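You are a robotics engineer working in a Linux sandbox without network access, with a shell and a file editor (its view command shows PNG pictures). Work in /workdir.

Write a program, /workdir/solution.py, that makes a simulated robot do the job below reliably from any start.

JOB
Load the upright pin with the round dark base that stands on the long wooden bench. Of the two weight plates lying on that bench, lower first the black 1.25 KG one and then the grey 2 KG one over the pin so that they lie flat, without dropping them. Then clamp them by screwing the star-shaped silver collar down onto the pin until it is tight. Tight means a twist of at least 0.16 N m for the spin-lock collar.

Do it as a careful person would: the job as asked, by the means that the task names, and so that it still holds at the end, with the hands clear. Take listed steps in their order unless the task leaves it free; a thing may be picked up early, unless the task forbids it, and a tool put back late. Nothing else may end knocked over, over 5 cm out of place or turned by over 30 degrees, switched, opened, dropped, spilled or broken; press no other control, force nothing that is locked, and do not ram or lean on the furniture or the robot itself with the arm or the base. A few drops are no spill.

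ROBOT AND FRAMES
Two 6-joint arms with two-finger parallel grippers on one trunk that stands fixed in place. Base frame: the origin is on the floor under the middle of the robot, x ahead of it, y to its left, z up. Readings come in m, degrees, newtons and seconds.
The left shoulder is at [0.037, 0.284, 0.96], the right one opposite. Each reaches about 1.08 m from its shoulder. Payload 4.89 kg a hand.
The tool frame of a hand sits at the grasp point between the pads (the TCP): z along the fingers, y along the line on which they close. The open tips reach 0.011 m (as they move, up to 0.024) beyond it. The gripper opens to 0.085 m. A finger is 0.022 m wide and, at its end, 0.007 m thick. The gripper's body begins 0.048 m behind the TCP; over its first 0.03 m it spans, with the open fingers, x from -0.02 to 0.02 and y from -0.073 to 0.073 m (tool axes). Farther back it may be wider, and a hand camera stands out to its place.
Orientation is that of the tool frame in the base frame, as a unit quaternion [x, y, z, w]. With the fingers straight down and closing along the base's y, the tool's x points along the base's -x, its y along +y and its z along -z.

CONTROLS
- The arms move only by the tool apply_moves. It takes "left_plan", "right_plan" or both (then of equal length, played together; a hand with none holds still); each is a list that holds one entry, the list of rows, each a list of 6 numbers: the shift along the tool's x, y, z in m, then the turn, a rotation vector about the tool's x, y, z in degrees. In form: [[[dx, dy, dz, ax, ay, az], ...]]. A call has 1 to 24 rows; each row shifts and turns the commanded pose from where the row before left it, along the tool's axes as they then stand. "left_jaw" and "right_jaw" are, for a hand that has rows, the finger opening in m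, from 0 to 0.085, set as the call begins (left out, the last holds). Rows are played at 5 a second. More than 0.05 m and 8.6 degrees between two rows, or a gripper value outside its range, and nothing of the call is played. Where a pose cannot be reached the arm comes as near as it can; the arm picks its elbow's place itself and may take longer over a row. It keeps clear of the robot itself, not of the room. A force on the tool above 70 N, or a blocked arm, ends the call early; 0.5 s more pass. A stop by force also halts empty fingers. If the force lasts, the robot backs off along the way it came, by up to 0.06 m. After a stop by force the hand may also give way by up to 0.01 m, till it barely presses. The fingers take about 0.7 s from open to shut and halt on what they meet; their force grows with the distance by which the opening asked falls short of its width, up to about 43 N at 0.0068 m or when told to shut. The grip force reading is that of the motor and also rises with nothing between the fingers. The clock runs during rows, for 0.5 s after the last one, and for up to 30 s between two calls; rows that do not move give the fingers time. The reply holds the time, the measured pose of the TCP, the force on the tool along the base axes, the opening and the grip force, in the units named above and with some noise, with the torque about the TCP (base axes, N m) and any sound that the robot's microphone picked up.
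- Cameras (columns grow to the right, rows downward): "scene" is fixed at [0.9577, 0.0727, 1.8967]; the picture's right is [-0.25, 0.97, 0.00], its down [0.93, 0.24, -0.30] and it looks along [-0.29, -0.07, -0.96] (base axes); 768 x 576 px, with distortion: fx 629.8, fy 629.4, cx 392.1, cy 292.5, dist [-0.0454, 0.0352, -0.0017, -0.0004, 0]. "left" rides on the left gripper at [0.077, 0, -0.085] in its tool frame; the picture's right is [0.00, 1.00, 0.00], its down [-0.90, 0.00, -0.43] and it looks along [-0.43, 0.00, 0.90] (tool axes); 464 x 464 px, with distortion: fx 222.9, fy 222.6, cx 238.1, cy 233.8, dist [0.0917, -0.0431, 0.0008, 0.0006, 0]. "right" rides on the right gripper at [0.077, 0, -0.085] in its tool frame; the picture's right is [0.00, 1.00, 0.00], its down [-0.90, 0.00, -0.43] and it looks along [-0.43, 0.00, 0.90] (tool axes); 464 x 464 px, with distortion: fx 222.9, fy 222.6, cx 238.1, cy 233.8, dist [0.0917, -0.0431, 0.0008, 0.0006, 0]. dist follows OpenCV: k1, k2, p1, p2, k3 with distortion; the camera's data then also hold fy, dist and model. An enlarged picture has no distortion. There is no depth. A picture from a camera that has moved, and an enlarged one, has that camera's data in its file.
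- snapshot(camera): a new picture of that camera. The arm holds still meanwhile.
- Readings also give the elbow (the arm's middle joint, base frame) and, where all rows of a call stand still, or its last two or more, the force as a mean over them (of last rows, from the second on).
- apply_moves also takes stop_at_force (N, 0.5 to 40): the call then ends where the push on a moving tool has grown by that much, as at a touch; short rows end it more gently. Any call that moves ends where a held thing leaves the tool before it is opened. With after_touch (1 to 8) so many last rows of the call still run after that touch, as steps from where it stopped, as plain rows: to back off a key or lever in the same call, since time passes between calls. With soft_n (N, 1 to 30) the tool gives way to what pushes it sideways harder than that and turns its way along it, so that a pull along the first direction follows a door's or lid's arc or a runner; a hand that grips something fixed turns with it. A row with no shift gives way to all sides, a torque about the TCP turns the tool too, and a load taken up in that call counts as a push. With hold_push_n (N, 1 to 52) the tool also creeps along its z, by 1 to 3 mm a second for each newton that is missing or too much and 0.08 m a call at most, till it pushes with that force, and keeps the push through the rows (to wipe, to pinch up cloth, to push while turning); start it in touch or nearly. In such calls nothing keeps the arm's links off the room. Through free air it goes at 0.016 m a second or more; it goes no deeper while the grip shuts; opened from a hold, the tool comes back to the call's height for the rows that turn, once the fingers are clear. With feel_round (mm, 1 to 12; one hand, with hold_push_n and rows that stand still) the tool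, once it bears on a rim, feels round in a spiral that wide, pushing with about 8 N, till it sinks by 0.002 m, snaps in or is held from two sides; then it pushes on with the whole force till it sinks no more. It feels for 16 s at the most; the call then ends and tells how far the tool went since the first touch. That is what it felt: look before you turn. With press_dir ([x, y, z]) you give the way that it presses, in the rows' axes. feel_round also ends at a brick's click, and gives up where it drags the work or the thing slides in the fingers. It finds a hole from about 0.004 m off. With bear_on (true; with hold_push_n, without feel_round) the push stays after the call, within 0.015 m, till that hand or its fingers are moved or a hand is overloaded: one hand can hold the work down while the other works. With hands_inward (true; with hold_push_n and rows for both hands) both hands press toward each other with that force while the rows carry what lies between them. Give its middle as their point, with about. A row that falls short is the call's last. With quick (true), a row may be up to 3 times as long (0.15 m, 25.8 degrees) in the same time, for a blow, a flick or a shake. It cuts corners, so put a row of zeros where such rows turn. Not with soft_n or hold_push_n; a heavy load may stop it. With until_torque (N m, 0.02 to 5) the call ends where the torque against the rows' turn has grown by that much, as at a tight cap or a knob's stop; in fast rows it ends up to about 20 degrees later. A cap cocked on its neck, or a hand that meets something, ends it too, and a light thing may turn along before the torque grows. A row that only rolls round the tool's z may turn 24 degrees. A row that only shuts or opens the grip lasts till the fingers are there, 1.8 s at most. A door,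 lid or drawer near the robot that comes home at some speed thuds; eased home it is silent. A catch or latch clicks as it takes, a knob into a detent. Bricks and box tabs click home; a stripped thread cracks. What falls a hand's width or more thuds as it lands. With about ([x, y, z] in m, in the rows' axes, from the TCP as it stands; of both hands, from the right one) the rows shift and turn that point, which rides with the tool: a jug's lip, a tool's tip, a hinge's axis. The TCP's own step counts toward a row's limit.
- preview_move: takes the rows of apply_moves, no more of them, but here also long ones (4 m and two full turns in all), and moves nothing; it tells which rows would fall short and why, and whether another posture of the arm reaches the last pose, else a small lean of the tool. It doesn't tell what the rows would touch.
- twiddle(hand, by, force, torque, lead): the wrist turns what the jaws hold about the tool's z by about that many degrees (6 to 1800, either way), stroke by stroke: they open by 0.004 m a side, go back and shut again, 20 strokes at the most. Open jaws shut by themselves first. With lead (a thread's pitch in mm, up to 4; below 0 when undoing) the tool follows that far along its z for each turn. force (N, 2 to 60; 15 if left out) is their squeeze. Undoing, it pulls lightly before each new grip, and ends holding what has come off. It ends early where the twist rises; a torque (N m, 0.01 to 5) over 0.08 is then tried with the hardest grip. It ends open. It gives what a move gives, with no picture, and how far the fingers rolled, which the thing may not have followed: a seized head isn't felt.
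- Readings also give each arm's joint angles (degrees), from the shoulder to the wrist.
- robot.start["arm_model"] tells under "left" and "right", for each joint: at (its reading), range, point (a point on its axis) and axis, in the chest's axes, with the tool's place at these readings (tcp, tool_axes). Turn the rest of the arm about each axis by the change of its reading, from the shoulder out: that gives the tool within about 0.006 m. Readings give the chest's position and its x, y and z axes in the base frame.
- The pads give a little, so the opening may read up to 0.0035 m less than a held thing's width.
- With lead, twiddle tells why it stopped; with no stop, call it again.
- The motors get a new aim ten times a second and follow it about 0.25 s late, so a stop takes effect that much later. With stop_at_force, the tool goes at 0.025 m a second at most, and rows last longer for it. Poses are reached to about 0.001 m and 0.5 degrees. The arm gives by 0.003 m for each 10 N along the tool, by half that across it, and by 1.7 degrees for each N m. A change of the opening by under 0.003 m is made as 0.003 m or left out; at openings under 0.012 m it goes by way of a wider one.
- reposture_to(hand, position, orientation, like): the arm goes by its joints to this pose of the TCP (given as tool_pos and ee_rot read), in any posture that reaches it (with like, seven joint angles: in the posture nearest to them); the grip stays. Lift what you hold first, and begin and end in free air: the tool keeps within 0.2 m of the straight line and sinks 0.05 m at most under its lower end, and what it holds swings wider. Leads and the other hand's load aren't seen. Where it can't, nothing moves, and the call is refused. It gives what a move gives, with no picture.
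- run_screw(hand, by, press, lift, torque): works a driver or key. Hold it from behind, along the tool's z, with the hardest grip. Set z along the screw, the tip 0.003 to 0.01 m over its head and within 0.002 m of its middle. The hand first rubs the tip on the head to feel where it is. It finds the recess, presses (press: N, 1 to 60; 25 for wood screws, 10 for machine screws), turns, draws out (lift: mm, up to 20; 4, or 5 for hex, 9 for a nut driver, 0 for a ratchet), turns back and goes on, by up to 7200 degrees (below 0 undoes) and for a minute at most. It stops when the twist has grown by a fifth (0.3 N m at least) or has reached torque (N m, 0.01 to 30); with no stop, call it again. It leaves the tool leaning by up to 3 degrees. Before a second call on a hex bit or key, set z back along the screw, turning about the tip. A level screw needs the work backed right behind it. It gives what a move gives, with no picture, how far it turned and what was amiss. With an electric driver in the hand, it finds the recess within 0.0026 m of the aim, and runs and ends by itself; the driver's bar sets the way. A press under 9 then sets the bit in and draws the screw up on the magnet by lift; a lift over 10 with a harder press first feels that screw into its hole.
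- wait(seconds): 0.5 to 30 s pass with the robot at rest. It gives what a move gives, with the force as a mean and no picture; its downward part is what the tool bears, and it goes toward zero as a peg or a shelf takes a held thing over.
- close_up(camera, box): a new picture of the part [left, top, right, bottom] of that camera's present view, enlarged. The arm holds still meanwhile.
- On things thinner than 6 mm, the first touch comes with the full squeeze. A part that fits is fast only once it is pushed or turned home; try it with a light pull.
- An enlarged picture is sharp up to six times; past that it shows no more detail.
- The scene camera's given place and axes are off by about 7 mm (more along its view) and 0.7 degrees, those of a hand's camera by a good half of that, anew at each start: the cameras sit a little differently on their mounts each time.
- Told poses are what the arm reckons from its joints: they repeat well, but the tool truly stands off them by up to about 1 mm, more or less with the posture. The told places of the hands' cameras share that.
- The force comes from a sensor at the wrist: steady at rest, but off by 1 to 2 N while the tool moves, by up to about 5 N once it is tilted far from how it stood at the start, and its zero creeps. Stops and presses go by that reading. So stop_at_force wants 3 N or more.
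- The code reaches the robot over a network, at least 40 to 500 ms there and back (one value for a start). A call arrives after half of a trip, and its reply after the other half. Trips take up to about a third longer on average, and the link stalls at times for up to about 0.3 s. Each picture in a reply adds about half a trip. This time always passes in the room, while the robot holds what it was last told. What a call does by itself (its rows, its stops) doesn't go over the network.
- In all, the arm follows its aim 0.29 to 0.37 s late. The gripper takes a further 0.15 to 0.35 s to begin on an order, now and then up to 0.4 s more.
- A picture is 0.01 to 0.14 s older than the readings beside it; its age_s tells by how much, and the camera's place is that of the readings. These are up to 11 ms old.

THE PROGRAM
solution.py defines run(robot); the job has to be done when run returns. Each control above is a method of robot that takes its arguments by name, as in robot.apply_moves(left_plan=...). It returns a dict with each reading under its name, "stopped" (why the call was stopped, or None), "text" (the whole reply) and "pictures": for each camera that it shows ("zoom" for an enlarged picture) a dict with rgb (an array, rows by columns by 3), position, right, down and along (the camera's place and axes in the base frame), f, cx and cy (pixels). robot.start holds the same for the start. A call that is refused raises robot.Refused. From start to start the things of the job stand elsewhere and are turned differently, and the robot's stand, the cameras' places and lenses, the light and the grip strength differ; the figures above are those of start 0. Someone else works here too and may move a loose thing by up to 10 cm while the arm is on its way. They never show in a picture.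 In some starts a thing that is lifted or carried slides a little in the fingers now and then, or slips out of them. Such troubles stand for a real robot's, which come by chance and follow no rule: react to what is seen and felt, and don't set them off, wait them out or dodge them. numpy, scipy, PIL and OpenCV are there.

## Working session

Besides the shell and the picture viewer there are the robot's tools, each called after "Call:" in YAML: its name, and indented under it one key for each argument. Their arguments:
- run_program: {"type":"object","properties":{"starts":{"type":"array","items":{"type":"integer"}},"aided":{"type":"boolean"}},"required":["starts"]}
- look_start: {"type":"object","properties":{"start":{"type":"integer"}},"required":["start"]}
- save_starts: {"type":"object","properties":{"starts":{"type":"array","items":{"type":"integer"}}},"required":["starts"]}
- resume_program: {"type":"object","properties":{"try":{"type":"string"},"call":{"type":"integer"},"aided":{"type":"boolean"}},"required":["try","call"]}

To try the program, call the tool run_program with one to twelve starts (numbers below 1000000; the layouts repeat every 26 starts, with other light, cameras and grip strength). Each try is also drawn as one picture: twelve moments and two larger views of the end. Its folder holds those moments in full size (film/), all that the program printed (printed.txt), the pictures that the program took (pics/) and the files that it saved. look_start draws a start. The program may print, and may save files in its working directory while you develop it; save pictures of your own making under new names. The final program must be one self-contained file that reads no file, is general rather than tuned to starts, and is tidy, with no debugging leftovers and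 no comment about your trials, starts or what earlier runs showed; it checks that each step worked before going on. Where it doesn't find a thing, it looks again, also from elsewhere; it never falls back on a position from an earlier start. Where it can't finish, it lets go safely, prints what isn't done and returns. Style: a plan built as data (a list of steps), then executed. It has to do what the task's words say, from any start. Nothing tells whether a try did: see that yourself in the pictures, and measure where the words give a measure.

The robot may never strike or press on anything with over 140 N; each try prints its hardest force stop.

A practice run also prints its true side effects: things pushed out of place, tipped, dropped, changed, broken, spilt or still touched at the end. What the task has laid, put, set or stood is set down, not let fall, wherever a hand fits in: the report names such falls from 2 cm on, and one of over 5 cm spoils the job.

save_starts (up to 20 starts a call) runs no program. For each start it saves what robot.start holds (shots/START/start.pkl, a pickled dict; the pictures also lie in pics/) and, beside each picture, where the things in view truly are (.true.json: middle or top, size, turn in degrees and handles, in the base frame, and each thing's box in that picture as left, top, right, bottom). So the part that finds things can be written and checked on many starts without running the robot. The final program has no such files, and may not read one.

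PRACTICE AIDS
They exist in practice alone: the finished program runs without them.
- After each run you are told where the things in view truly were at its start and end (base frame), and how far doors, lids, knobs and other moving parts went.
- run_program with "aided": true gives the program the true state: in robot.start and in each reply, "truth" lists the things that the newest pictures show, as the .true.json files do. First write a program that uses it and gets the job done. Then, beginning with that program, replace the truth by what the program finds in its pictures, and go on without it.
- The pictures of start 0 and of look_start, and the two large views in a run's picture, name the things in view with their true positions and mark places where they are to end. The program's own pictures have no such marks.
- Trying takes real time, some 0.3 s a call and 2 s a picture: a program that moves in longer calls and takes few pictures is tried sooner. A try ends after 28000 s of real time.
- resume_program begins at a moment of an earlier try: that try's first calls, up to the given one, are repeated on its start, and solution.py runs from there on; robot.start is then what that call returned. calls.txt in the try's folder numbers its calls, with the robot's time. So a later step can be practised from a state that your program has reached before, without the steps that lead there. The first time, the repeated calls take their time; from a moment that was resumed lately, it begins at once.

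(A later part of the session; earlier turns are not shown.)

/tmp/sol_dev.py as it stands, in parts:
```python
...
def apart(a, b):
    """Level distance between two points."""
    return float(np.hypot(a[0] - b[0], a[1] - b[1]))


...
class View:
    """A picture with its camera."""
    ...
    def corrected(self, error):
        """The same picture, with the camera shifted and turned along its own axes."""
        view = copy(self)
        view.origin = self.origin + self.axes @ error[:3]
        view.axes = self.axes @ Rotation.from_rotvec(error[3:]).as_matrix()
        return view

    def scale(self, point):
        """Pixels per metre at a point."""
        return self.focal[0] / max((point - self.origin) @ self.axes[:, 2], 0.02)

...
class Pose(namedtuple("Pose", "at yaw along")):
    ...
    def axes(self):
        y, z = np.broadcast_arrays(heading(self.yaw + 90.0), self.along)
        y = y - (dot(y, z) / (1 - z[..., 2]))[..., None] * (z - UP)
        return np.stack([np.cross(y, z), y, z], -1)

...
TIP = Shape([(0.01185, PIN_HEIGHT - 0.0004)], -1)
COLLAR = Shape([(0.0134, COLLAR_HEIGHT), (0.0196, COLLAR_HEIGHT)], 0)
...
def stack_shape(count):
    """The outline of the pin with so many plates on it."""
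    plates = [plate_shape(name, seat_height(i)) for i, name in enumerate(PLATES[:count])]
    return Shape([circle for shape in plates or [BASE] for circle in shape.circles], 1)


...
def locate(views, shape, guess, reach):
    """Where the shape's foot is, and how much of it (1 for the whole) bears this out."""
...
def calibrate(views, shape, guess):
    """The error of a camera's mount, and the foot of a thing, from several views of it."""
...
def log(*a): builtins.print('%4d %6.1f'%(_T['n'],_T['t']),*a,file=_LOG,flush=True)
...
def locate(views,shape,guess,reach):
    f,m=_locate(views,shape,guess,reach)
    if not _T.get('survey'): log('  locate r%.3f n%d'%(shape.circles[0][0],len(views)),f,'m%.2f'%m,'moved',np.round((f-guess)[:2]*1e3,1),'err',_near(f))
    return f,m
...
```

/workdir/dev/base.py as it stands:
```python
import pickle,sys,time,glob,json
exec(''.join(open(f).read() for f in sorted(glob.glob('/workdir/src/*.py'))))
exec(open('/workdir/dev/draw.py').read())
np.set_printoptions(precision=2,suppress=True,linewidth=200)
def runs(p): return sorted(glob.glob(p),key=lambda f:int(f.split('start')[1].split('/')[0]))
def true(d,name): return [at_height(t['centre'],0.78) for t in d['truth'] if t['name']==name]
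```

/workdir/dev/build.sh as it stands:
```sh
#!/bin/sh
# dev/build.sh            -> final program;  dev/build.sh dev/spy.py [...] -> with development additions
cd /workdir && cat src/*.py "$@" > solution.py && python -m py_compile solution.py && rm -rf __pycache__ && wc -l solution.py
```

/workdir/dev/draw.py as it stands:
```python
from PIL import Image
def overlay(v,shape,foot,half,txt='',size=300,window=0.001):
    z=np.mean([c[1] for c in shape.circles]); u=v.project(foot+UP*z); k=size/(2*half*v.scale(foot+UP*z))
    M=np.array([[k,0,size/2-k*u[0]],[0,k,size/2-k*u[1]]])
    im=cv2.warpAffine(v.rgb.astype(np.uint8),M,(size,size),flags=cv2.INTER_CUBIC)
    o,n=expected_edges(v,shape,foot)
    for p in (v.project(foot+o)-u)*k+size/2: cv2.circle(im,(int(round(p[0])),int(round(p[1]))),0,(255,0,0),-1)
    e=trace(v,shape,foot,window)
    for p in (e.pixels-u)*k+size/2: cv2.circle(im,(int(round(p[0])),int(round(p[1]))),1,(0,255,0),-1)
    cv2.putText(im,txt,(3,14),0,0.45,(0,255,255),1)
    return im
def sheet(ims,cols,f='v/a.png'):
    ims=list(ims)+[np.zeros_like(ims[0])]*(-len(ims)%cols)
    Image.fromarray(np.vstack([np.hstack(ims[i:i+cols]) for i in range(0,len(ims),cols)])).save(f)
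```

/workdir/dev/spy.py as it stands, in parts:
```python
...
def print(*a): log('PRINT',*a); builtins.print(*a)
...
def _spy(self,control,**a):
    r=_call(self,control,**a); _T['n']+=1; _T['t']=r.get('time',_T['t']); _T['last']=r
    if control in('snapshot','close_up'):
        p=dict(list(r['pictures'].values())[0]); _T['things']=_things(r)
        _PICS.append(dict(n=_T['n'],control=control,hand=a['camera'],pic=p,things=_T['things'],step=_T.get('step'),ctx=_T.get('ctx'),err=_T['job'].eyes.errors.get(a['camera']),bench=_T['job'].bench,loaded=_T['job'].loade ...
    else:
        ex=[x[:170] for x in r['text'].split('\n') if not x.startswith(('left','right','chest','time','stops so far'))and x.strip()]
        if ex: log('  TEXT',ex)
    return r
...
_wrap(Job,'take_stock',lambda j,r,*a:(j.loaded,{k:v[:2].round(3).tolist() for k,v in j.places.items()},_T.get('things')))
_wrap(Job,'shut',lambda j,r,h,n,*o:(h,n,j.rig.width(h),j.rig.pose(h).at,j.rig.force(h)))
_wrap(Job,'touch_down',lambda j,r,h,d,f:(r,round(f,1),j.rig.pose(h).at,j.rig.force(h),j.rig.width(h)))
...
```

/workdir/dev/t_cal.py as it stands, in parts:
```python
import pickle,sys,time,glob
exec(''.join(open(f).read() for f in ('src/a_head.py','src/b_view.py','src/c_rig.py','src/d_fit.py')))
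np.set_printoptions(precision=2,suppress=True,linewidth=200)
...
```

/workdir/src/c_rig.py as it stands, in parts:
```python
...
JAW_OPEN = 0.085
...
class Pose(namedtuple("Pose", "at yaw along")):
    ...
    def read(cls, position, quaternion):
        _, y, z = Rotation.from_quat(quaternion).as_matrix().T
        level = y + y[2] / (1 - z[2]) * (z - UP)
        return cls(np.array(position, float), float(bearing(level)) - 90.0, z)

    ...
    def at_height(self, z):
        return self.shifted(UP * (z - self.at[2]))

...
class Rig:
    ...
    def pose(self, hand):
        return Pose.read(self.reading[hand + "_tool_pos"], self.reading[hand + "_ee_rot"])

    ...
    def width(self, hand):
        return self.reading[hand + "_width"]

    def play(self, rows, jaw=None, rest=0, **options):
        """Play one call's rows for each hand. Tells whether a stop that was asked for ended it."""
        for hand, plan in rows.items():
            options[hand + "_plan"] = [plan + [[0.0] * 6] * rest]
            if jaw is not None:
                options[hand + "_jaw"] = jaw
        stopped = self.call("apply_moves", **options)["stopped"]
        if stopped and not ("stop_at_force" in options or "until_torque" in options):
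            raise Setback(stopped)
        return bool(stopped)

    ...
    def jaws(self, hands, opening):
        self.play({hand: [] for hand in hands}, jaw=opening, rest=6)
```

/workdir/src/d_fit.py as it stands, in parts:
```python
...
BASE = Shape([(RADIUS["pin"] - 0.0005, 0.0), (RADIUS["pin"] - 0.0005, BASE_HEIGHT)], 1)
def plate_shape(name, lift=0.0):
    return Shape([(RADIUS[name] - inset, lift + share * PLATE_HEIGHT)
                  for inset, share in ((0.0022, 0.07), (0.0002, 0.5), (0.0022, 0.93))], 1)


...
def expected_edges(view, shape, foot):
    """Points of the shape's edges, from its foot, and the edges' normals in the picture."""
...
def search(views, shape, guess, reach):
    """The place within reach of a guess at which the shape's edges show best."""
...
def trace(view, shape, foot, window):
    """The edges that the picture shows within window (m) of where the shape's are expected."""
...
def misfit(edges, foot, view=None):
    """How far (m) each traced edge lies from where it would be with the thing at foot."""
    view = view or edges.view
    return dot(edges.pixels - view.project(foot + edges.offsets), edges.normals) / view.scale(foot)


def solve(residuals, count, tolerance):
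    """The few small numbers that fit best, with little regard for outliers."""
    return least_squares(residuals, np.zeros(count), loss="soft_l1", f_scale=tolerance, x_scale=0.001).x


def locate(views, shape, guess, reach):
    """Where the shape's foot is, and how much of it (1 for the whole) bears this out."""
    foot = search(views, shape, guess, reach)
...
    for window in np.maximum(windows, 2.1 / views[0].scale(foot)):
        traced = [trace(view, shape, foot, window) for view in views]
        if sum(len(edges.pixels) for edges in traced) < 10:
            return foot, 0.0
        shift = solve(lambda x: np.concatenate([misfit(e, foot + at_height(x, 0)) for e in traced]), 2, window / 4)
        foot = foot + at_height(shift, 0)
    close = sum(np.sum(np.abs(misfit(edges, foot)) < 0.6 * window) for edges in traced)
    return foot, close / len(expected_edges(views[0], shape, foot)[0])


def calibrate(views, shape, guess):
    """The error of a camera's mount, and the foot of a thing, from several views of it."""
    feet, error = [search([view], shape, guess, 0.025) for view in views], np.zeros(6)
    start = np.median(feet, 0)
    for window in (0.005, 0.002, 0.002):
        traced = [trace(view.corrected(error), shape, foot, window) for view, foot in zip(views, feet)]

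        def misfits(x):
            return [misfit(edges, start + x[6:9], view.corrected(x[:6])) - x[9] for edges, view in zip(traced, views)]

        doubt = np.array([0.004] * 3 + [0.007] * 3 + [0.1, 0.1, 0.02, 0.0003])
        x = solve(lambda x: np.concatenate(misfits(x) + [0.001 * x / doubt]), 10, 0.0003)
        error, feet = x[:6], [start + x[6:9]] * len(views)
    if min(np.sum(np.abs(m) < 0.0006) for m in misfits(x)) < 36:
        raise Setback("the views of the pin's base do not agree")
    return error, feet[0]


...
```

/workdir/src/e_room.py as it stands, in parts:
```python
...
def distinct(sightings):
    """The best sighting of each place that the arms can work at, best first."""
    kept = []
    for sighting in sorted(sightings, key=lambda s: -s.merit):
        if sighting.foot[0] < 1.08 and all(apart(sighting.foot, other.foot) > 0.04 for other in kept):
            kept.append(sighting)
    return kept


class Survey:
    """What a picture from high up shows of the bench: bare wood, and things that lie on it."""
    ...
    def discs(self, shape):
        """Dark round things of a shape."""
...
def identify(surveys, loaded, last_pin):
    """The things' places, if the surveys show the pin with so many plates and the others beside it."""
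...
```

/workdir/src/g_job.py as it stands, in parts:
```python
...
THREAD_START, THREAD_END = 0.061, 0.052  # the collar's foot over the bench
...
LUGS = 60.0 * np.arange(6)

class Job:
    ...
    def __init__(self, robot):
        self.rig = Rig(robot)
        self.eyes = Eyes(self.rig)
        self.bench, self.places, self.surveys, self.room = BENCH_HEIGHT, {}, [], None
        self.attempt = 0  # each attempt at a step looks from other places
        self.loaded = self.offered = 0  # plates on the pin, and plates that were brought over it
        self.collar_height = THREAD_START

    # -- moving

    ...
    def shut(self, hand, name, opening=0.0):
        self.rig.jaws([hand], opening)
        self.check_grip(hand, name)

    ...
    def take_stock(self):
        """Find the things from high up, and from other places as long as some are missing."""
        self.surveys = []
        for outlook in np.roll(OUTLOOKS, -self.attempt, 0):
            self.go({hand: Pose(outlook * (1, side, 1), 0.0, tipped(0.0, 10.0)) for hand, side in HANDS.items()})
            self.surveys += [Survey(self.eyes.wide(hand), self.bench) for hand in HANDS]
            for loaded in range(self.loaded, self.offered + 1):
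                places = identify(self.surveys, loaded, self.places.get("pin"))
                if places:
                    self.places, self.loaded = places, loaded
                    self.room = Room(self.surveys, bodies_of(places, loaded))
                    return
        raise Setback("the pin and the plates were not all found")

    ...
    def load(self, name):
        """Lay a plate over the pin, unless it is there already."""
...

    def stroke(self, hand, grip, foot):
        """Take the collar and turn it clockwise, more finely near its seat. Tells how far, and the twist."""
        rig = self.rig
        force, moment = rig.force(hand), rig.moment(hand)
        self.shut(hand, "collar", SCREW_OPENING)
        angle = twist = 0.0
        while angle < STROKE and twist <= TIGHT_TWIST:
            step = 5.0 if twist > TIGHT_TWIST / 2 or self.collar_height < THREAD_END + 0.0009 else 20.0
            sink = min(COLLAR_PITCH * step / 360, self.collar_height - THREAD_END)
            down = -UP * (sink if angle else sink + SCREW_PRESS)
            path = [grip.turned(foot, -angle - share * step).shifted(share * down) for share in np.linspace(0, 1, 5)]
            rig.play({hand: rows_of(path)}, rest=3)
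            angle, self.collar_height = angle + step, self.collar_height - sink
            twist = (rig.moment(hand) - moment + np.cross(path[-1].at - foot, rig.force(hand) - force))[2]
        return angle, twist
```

```bash
cd /workdir; python - <<'E'
def sub(f,a,b):
    s=open(f).read(); assert s.count(a)==1,(f,a,s.count(a)); open(f,'w').write(s.replace(a,b))
sub('src/d_fit.py','''    """Where the shape's foot is, and how much of it (1 for the whole) bears this out."""
    foot = search(views, shape, guess, reach)
    windows = (0.004, 0.003, 0.003) if shape.tone > 0 else (0.0012, 0.0009, 0.0009)
    for window in np.maximum(windows, 2.1 / views[0].scale(foot)):
        traced = [trace(view, shape, foot, window) for view in views]
        if sum(len(edges.pixels) for edges in traced) < 10:
            return foot, 0.0
        shift = solve(lambda x: np.concatenate([misfit(e, foot + at_height(x, 0)) for e in traced]), 2, window / 4)
        foot = foot + at_height(shift, 0)
    close = sum(np.sum(np.abs(misfit(edges, foot)) < 0.6 * window) for edges in traced)
    return foot, close / len(expected_edges(views[0], shape, foot)[0])
''','''    """Where the shape's foot is, and how much of it (1 for the whole) bears this out."""
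    foot = search(views, shape, guess, reach)

    def misfits(x):
        """With the foot shifted by x[:2] and an outline swollen by x[2], as blur makes it."""
        return np.concatenate([misfit(edges, foot + at_height(x, 0)) for edges in traced]) - x[2] * shape.tone

    windows = (0.004, 0.003, 0.003) if shape.tone > 0 else (0.0012, 0.0009, 0.0009)
    for window in np.maximum(windows, 3.1 / views[0].scale(foot)):
        traced = [trace(view, shape, foot, window) for view in views]
        if sum(len(edges.pixels) for edges in traced) < 10:
            return foot, 0.0
        x = solve(lambda x: np.append(misfits(x), x[2]), 3, window / 4)
        close = np.sum(np.abs(misfits(x)) < 0.55 * window)
        foot = foot + at_height(x, 0)
    return foot, close / len(expected_edges(views[0], shape, foot)[0])
''')
g='src/g_job.py'
sub(g,"STROKE, SCREW_PRESS, SCREW_OPENING, TIGHT_TWIST = 60.0, 0.0008, 0.0598, 0.27\n","STROKE, SCREW_PRESS, SCREW_SQUEEZE, TIGHT_TWIST = 60.0, 0.0008, 13.0, 0.25\n")
sub(g,'''        self.collar_height = THREAD_START
''','''        self.collar_height = THREAD_START
        self.screw_openings = [0.0598, 0.0588, 0.0578, 0.0560, 0.0]  # the first is in use
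''')
sub(g,'''    def stroke(self, hand, grip, foot):''','''    def hold_collar(self, hand):
        """Grip the collar no harder than turning it needs, so that its twist can be felt."""
        self.shut(hand, "collar", self.screw_openings[0])
        if self.rig.squeeze(hand) < SCREW_SQUEEZE and len(self.screw_openings) > 1:
            del self.screw_openings[0]
            self.rig.jaws([hand], JAW_OPEN)
            self.hold_collar(hand)

    def stroke(self, hand, grip, foot):''')
sub(g,'''        self.shut(hand, "collar", SCREW_OPENING)
''','''        self.hold_collar(hand)
''')
sub('src/c_rig.py','''    def play(self, rows''','''    def squeeze(self, hand):
        return self.reading[hand + "_gripper_force"]

    def play(self, rows''')
sub('dev/spy.py',"(h,n,j.rig.width(h),j.rig.pose(h).at","(h,n,o,j.rig.width(h),j.rig.squeeze(h),j.rig.pose(h).at")
E
cat > dev/t3.py <<'E'
exec(open('dev/base.py').read())
import re,os
from multiprocessing import Pool
def truth(r):
    s=int(r.split('start')[1].split('/')[0])%26
    D=pickle.load(open('dev/lay.pkl','rb')); return D[s]
def job(r):
    D=pickle.load(open(r,'rb')); out=[]
    S=[d for d in D if d['control']=='snapshot' and d['ctx']=='take_stock']
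    first=[d for d in S if d['n']<=3]
    ss=[Survey(View(d['pic']),0.78) for d in first]
    f=lambda xs:' '.join('%.2f(%.3f,%.3f,%.1f)'%(x.merit,x.foot[0],x.foot[1],x.brightness) for x in sorted(xs,key=lambda s:-s.merit))
    line='%s %s pin %s | P %s'%(r[5:-9],bool(identify(ss,0,None)),f(x for s in ss for x in s.discs(BASE)),f(x for s in ss for x in s.discs(plate_shape('grey'))))
    return line
if __name__=='__main__':
    src=open('src/e_room.py').read()
    with Pool(os.cpu_count()) as p:
        for l in p.map(job,sorted(glob.glob('runs/01[89]*/data.pkl')+glob.glob('runs/021*/data.pkl'))): print(l)
E
nproc; time python dev/t3.py
```

```text
2
018_start14 True pin 0.96(0.866,0.134,-1.8) 0.96(0.865,0.133,-1.7) | P 1.00(0.768,0.304,-1.9) 1.00(0.803,-0.232,-1.3)
018_start22 True pin 1.00(0.709,0.043,-1.8) 0.94(0.714,0.049,-1.9) | P 1.00(0.803,0.265,-1.8) 1.00(0.720,-0.163,-1.3)
018_start3 True pin 1.00(0.734,0.115,-1.7) 0.96(0.735,0.117,-1.9) | P 1.00(0.774,0.438,-1.9) 1.00(0.861,-0.339,-1.1)
018_start4 True pin 0.94(0.911,0.037,-1.6) 0.94(0.908,0.026,-1.6) 0.74(1.089,0.076,-1.1) | P 1.00(0.760,0.217,-1.8) 1.00(0.801,-0.339,-1.2)
018_start5 True pin 1.00(0.820,0.094,-1.8) 0.96(0.827,0.086,-1.8) 0.72(1.252,0.728,-1.7) | P 1.00(0.837,0.327,-1.8) 1.00(0.791,-0.418,-1.1)
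018_start6 True pin 1.00(0.703,0.118,-1.7) 0.78(0.704,0.111,-1.9) | P 1.00(0.705,0.558,-1.9) 1.00(0.721,-0.371,-1.1)
018_start8 True pin 1.00(0.855,0.172,-1.8) 0.96(0.853,0.169,-1.8) | P 1.00(0.859,0.347,-1.8) 1.00(0.836,-0.359,-1.2)
019_start10 True pin 1.00(0.829,0.169,-1.8) 0.94(0.828,0.162,-1.8) | P 1.00(0.822,0.415,-1.9) 0.99(0.768,-0.336,-1.3)
019_start11 True pin 1.00(0.790,0.090,-1.8) 0.94(0.796,0.080,-1.8) | P 1.00(0.794,0.413,-1.9) 1.00(0.764,-0.388,-1.2)
019_start13 True pin 0.96(0.753,0.022,-1.8) 0.94(0.751,0.036,-1.8) | P 1.00(0.826,0.314,-1.8) 1.00(0.824,-0.225,-1.3)
019_start15 True pin 0.94(0.845,0.059,-1.7) 0.94(0.841,0.062,-1.7) 0.71(1.192,0.718,-1.2) | P 1.00(0.746,0.376,-1.9) 0.96(0.698,-0.462,-1.0)
019_start16 True pin 1.00(0.743,0.060,-1.7) 0.94(0.744,0.058,-1.8) 0.72(1.098,0.037,-1.2) | P 1.00(0.810,0.401,-1.9) 1.00(0.825,-0.457,-1.2)
019_start17 True pin 1.00(0.778,0.129,-1.8) 0.94(0.776,0.132,-1.8) 0.76(1.090,0.071,-1.2) 0.72(1.254,0.734,-1.7) | P 1.00(0.820,0.403,-1.8) 1.00(0.832,-0.383,-1.1)
019_start18 True pin 0.96(0.863,0.044,-1.7) 0.94(0.863,0.050,-1.8) 0.83(1.238,0.729,-1.7) | P 1.00(0.854,0.341,-1.8) 1.00(0.837,-0.334,-1.2)
019_start19 True pin 0.96(0.760,0.024,-1.7) 0.93(0.760,0.023,-1.8) 0.74(1.093,0.026,-1.3) | P 1.00(0.766,0.320,-1.9) 1.00(0.826,-0.329,-1.1)
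019_start20 True pin 0.97(0.733,-0.034,-1.9) 0.94(0.732,-0.028,-1.7) 0.78(1.082,0.073,-1.3) 0.71(1.235,0.725,-1.6) | P 1.00(0.808,0.316,-1.9) 1.00(0.775,-0.284,-1.3)
019_start24 True pin 1.00(0.802,0.094,-1.8) 0.94(0.802,0.100,-1.8) | P 1.00(0.813,0.312,-1.8) 1.00(0.814,-0.446,-1.2)
019_start25 True pin 0.96(0.812,0.034,-1.8) 0.94(0.804,0.038,-1.8) 0.72(1.095,0.027,-1.5) | P 1.00(0.782,0.400,-1.9) 1.00(0.821,-0.479,-1.2)
019_start9 True pin 0.96(0.807,0.047,-1.8) 0.94(0.809,0.055,-1.8) 0.75(1.089,0.071,-1.4) 0.74(1.260,0.737,-1.7) | P 1.00(0.838,0.276,-1.8) 1.00(0.840,-0.385,-1.1)
021_start27 True pin 0.94(0.805,0.021,-1.8) 0.93(0.798,0.010,-1.8) 0.75(1.084,0.027,-1.4) | P 1.00(0.782,0.421,-1.9) 1.00(0.834,-0.500,-1.2)
021_start35 True pin 0.96(0.806,0.060,-1.8) 0.94(0.809,0.052,-1.8) | P 1.00(0.837,0.285,-1.8) 1.00(0.840,-0.384,-1.1)
021_start36 True pin 1.00(0.824,0.160,-1.8) 0.96(0.826,0.166,-1.8) 0.74(1.248,0.784,-1.6) 0.72(1.084,0.126,-1.4) | P 1.00(0.818,0.407,-1.8) 1.00(0.763,-0.338,-1.3)
021_start37 True pin 1.00(0.790,0.082,-1.8) 0.93(0.792,0.095,-1.8) | P 1.00(0.794,0.412,-1.9) 1.00(0.763,-0.386,-1.2)
021_start39 True pin 0.97(0.756,0.027,-1.7) 0.94(0.752,0.037,-1.8) 0.81(1.244,0.738,-1.7) | P 1.00(0.829,0.324,-1.8) 1.00(0.829,-0.225,-1.2)
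021_start41 True pin 0.96(0.846,0.060,-1.7) 0.96(0.848,0.063,-1.7) | P 1.00(0.747,0.382,-1.9) 0.99(0.703,-0.466,-1.1)
021_start42 True pin 1.00(0.743,0.060,-1.7) 0.94(0.740,0.050,-1.8) | P 1.00(0.809,0.397,-1.9) 1.00(0.821,-0.454,-1.2)
021_start43 True pin 1.00(0.782,0.132,-1.8) 0.96(0.782,0.139,-1.8) 0.75(1.088,0.073,-1.3) | P 1.00(0.825,0.401,-1.8) 1.00(0.836,-0.384,-1.2)
021_start45 True pin 0.96(0.763,0.025,-1.7) 0.94(0.755,0.021,-1.8) 0.81(1.244,0.670,-1.6) | P 1.00(0.770,0.316,-1.9) 1.00(0.821,-0.329,-1.1)
021_start46 True pin 0.97(0.737,-0.025,-1.8) 0.93(0.727,-0.025,-1.7) 0.81(1.250,0.735,-1.7) 0.76(1.079,0.073,-1.5) | P 1.00(0.807,0.320,-1.9) 1.00(0.779,-0.277,-1.3)
021_start50 True pin 1.00(0.813,0.099,-1.8) 0.94(0.815,0.091,-1.8) 0.83(1.249,0.739,-1.7) | P 1.00(0.822,0.314,-1.8) 1.00(0.823,-0.457,-1.2)
021_start51 True pin 0.94(0.814,0.027,-1.8) 0.94(0.807,0.033,-1.8) 0.79(1.097,0.017,-1.3) 0.74(1.128,0.795,-1.6) | P 1.00(0.787,0.393,-1.9) 1.00(0.826,-0.481,-1.2)
real	0m19.622s
user	0m34.872s
sys	0m1.379s
```

```bash
cd /workdir; python - <<'E'
def sub(f,a,b):
    s=open(f).read(); assert s.count(a)==1,(f,a,s.count(a)); open(f,'w').write(s.replace(a,b))
sub('src/g_job.py','identify(self.surveys, loaded, self.places.get("pin"))','identify(self.surveys, loaded, self.places["pin"] if self.offered else None)')
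sub('src/e_room.py','sighting.foot[0] < 1.08','sighting.foot[0] < 1.05')
E
cat > dev/t4.py <<'E'
exec(open('dev/base.py').read())
import re,os
from multiprocessing import Pool
def job(r):
    D={d['n']:d for d in pickle.load(open(r+'/data.pkl','rb'))}; out=[]
    for l in open(r+'/log.txt'):
        m=re.match(r'\s*(\d+)\s+\S+\s+locate r(\S+) n(\d) \[(.*?)\] m(\S+) moved \[(.*?)\]',l)
        if not m: continue
        n,rad,k=int(m[1]),m[2],int(m[3]); f=np.array(m[4].split(),float); mv=np.array(m[6].split(),float)/1e3
        ds=[D[i] for i in range(n-k+1,n+1)]; d=ds[-1]; vs=[View(x['pic']).corrected(x['err']) for x in ds]
        onpin=d['ctx']=='find_pin' or (k==2 and n-1 in D and abs(ds[0]['pic']['position'][2]-1)<1 and len([o for o in out if o[0]=='2P'])>len([o for o in out if o[0]=='2S']))
        if rad=='0.012': sh,kind=TIP,'tip'
        elif rad=='0.013': sh,kind=COLLAR,'col'
        elif onpin: sh,kind=stack_shape(d['loaded']),('2S' if k==2 else 'S')
        else: sh,kind=plate_shape('black' if rad=='0.078' else 'grey'),('2P' if k==2 else 'P')
        p,q=locate(vs,sh,f-at_height(mv,0),max(0.005,np.abs(mv).max()+0.003) if kind in('tip','col') else 0.02)
        name={'tip':'pin','col':'col'}.get(kind,'pin' if onpin and not d['loaded'] else 'P')
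        ts=[t for t in d['things'] if t[0]==name and apart(t[1],p)<0.01]
        e0,e1=(min([apart(t[1],x) for t in ts],default=np.nan)*1e3 for x in (f,p))
        out.append((kind,float(m[5]),q,e0,e1,apart(p,f)*1e3,r[5:],n))
    return out
if __name__=='__main__':
    with Pool(2) as p: R=sum(p.map(job,[f[:-9] for f in sorted(glob.glob('runs/01[89]*/data.pkl')+glob.glob('runs/02[01]*/data.pkl'))]),[])
    for k in('P','2P','S','2S','tip','col'):
        a=np.array([o[1:6] for o in R if o[0]==k]); print(k,len(a),'old',np.sort(a[:,0])[:8],'new',np.sort(a[:,1])[:8],'err old/new',np.sqrt(np.nanmean(a[:,2:4]**2,0)),np.nanmax(a[:,2:4],0),'diff',np.sort(a[:,4])[-4:])
    print([(round(o[2],2),o[6],o[7]) for o in R if o[0]=='col' and o[2]<0.82])
E
time python dev/t4.py
```

```text
P 54 old [0.89 0.9  0.92 0.93 0.93 0.94 0.96 0.97] new [0.93 0.96 0.97 0.99 0.99 0.99 0.99 0.99] err old/new [0.66 0.66] [1.49 1.5 ] diff [0.32 0.33 0.36 0.44]
2P 34 old [1.36 1.54 1.56 1.58 1.6  1.61 1.62 1.69] new [1.62 1.65 1.69 1.71 1.71 1.74 1.75 1.75] err old/new [0.55 0.59] [0.91 1.03] diff [0.19 0.21 0.34 0.56]
S 100 old [0.71 0.82 0.83 0.85 0.86 0.93 0.93 0.96] new [0.92 0.96 0.97 0.97 0.97 0.97 0.97 0.97] err old/new [0.67 0.66] [1.14 1.12] diff [0.21 0.26 0.3  0.38]
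2S 34 old [1.03 1.04 1.1  1.14 1.22 1.26 1.28 1.28] new [1.19 1.26 1.29 1.29 1.31 1.33 1.35 1.35] err old/new [0.5  0.49] [0.92 1.  ] diff [0.21 0.39 0.41 0.46]
tip 70 old [0.99 1.   1.   1.   1.   1.   1.   1.  ] new [0.99 1.   1.   1.   1.   1.   1.   1.  ] err old/new [0.43 0.43] [0.91 0.87] diff [0.07 0.07 0.08 0.08]
col 89 old [0.33 0.5  0.51 0.56 0.6  0.77 0.81 0.82] new [0.31 0.44 0.47 0.49 0.53 0.76 0.8  0.8 ] err old/new [0.82 0.82] [1.8  1.95] diff [0.09 0.16 0.21 4.15]
[(np.float64(0.81), '018_start4', 166), (np.float64(0.47), '018_start4', 175), (np.float64(0.81), '018_start4', 190), (np.float64(0.44), '018_start4', 199), (np.float64(0.81), '018_start4', 210), (np.float64(0.8), '020_start4', 5), (np.float64(0.53), '020_start4', 23), (np.float64(0.31), '020_start4', 26), (np.float64(0.76), '020_start4', 46), (np.float64(0.49), '020_start4', 52), (np.float64(0.82), '020_start4', 55), (np.float64(0.8), '020_start4', 60), (np.float64(0.8), '021_start41', 186), (np.float64(0.81), '021_start41', 285)]
real	0m3.727s
user	0m5.752s
sys	0m0.860s
```

```bash
cd /workdir; cat > dev/t5.py <<'E'
src=''.join(open(f).read() for f in sorted(__import__('glob').glob('/workdir/src/*.py')))
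exec(open('dev/base.py').read())
exec(src.replace("    if min(np.sum(np.abs(m) < 0.0006) for m in misfits(x)) < 36:\n","    return [int(np.sum(np.abs(m) < 0.0006)) for m in misfits(x)],x[9]*1e3\n    if 0:\n"))
for r in sorted(glob.glob('runs/01[89]*/data.pkl')+glob.glob('runs/021*/data.pkl')):
    D=pickle.load(open(r,'rb')); cal=[d for d in D if d['control']=='close_up' and d['ctx'] is None and d['step'].startswith('cal')]
    o=[]
    for i in range(0,len(cal),5):
        c=cal[i:i+5]; v=View(c[2]['pic']); ray=v.axes@np.array([*((np.array(v.rgb.shape[:2])/2-v.centre)/v.focal),1]); g=v.origin+ray*(0.78-v.origin[2])/ray[2]
        n,s=calibrate([View(d['pic']) for d in c],BASE,g); o.append('%d/%.2f'%(min(n),s))
    print(r[5:-9],*o)
E
python dev/t5.py; dev/build.sh dev/spy.py
```

```text
018_start14 56/-0.35 59/-0.28
018_start22 55/-0.12 59/-0.41
018_start3 0/0.03 55/-0.08 55/-0.27
018_start4 56/-0.19 59/-0.61
018_start5 0/0.00 55/-0.27 59/-0.23
018_start6 55/-0.46 58/-0.31
018_start8 55/-0.10 60/-0.47
019_start10 55/-0.45 60/-0.42
019_start11 55/-0.34 58/-0.21
019_start13 58/-0.36 59/-0.05
019_start15 0/-0.07 56/-0.46 58/-0.26
019_start16 55/-0.13 62/-0.36
019_start17 56/-0.14 57/-0.50
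019_start18 55/-0.62 53/-0.36
019_start19 53/-0.15 59/-0.04
019_start20 56/-0.16 62/-0.32
019_start24 57/-0.05 57/-0.42
019_start25 53/-0.17 57/-0.11
019_start9 54/-0.10 59/-0.21
021_start27
021_start35
021_start36 54/-0.07 54/-0.06
021_start37 57/-0.08 55/-0.12
021_start39 54/-0.10 56/-0.16
021_start41 57/-0.15 59/-0.07
021_start42 55/-0.34 63/-0.55
021_start43 56/-0.11 58/-0.08
021_start45 58/-0.18 60/-0.27
021_start46 52/-0.10 61/-0.11
021_start50 56/-0.46 56/-0.31
021_start51 54/-0.15 54/-0.14
1237 solution.py
```

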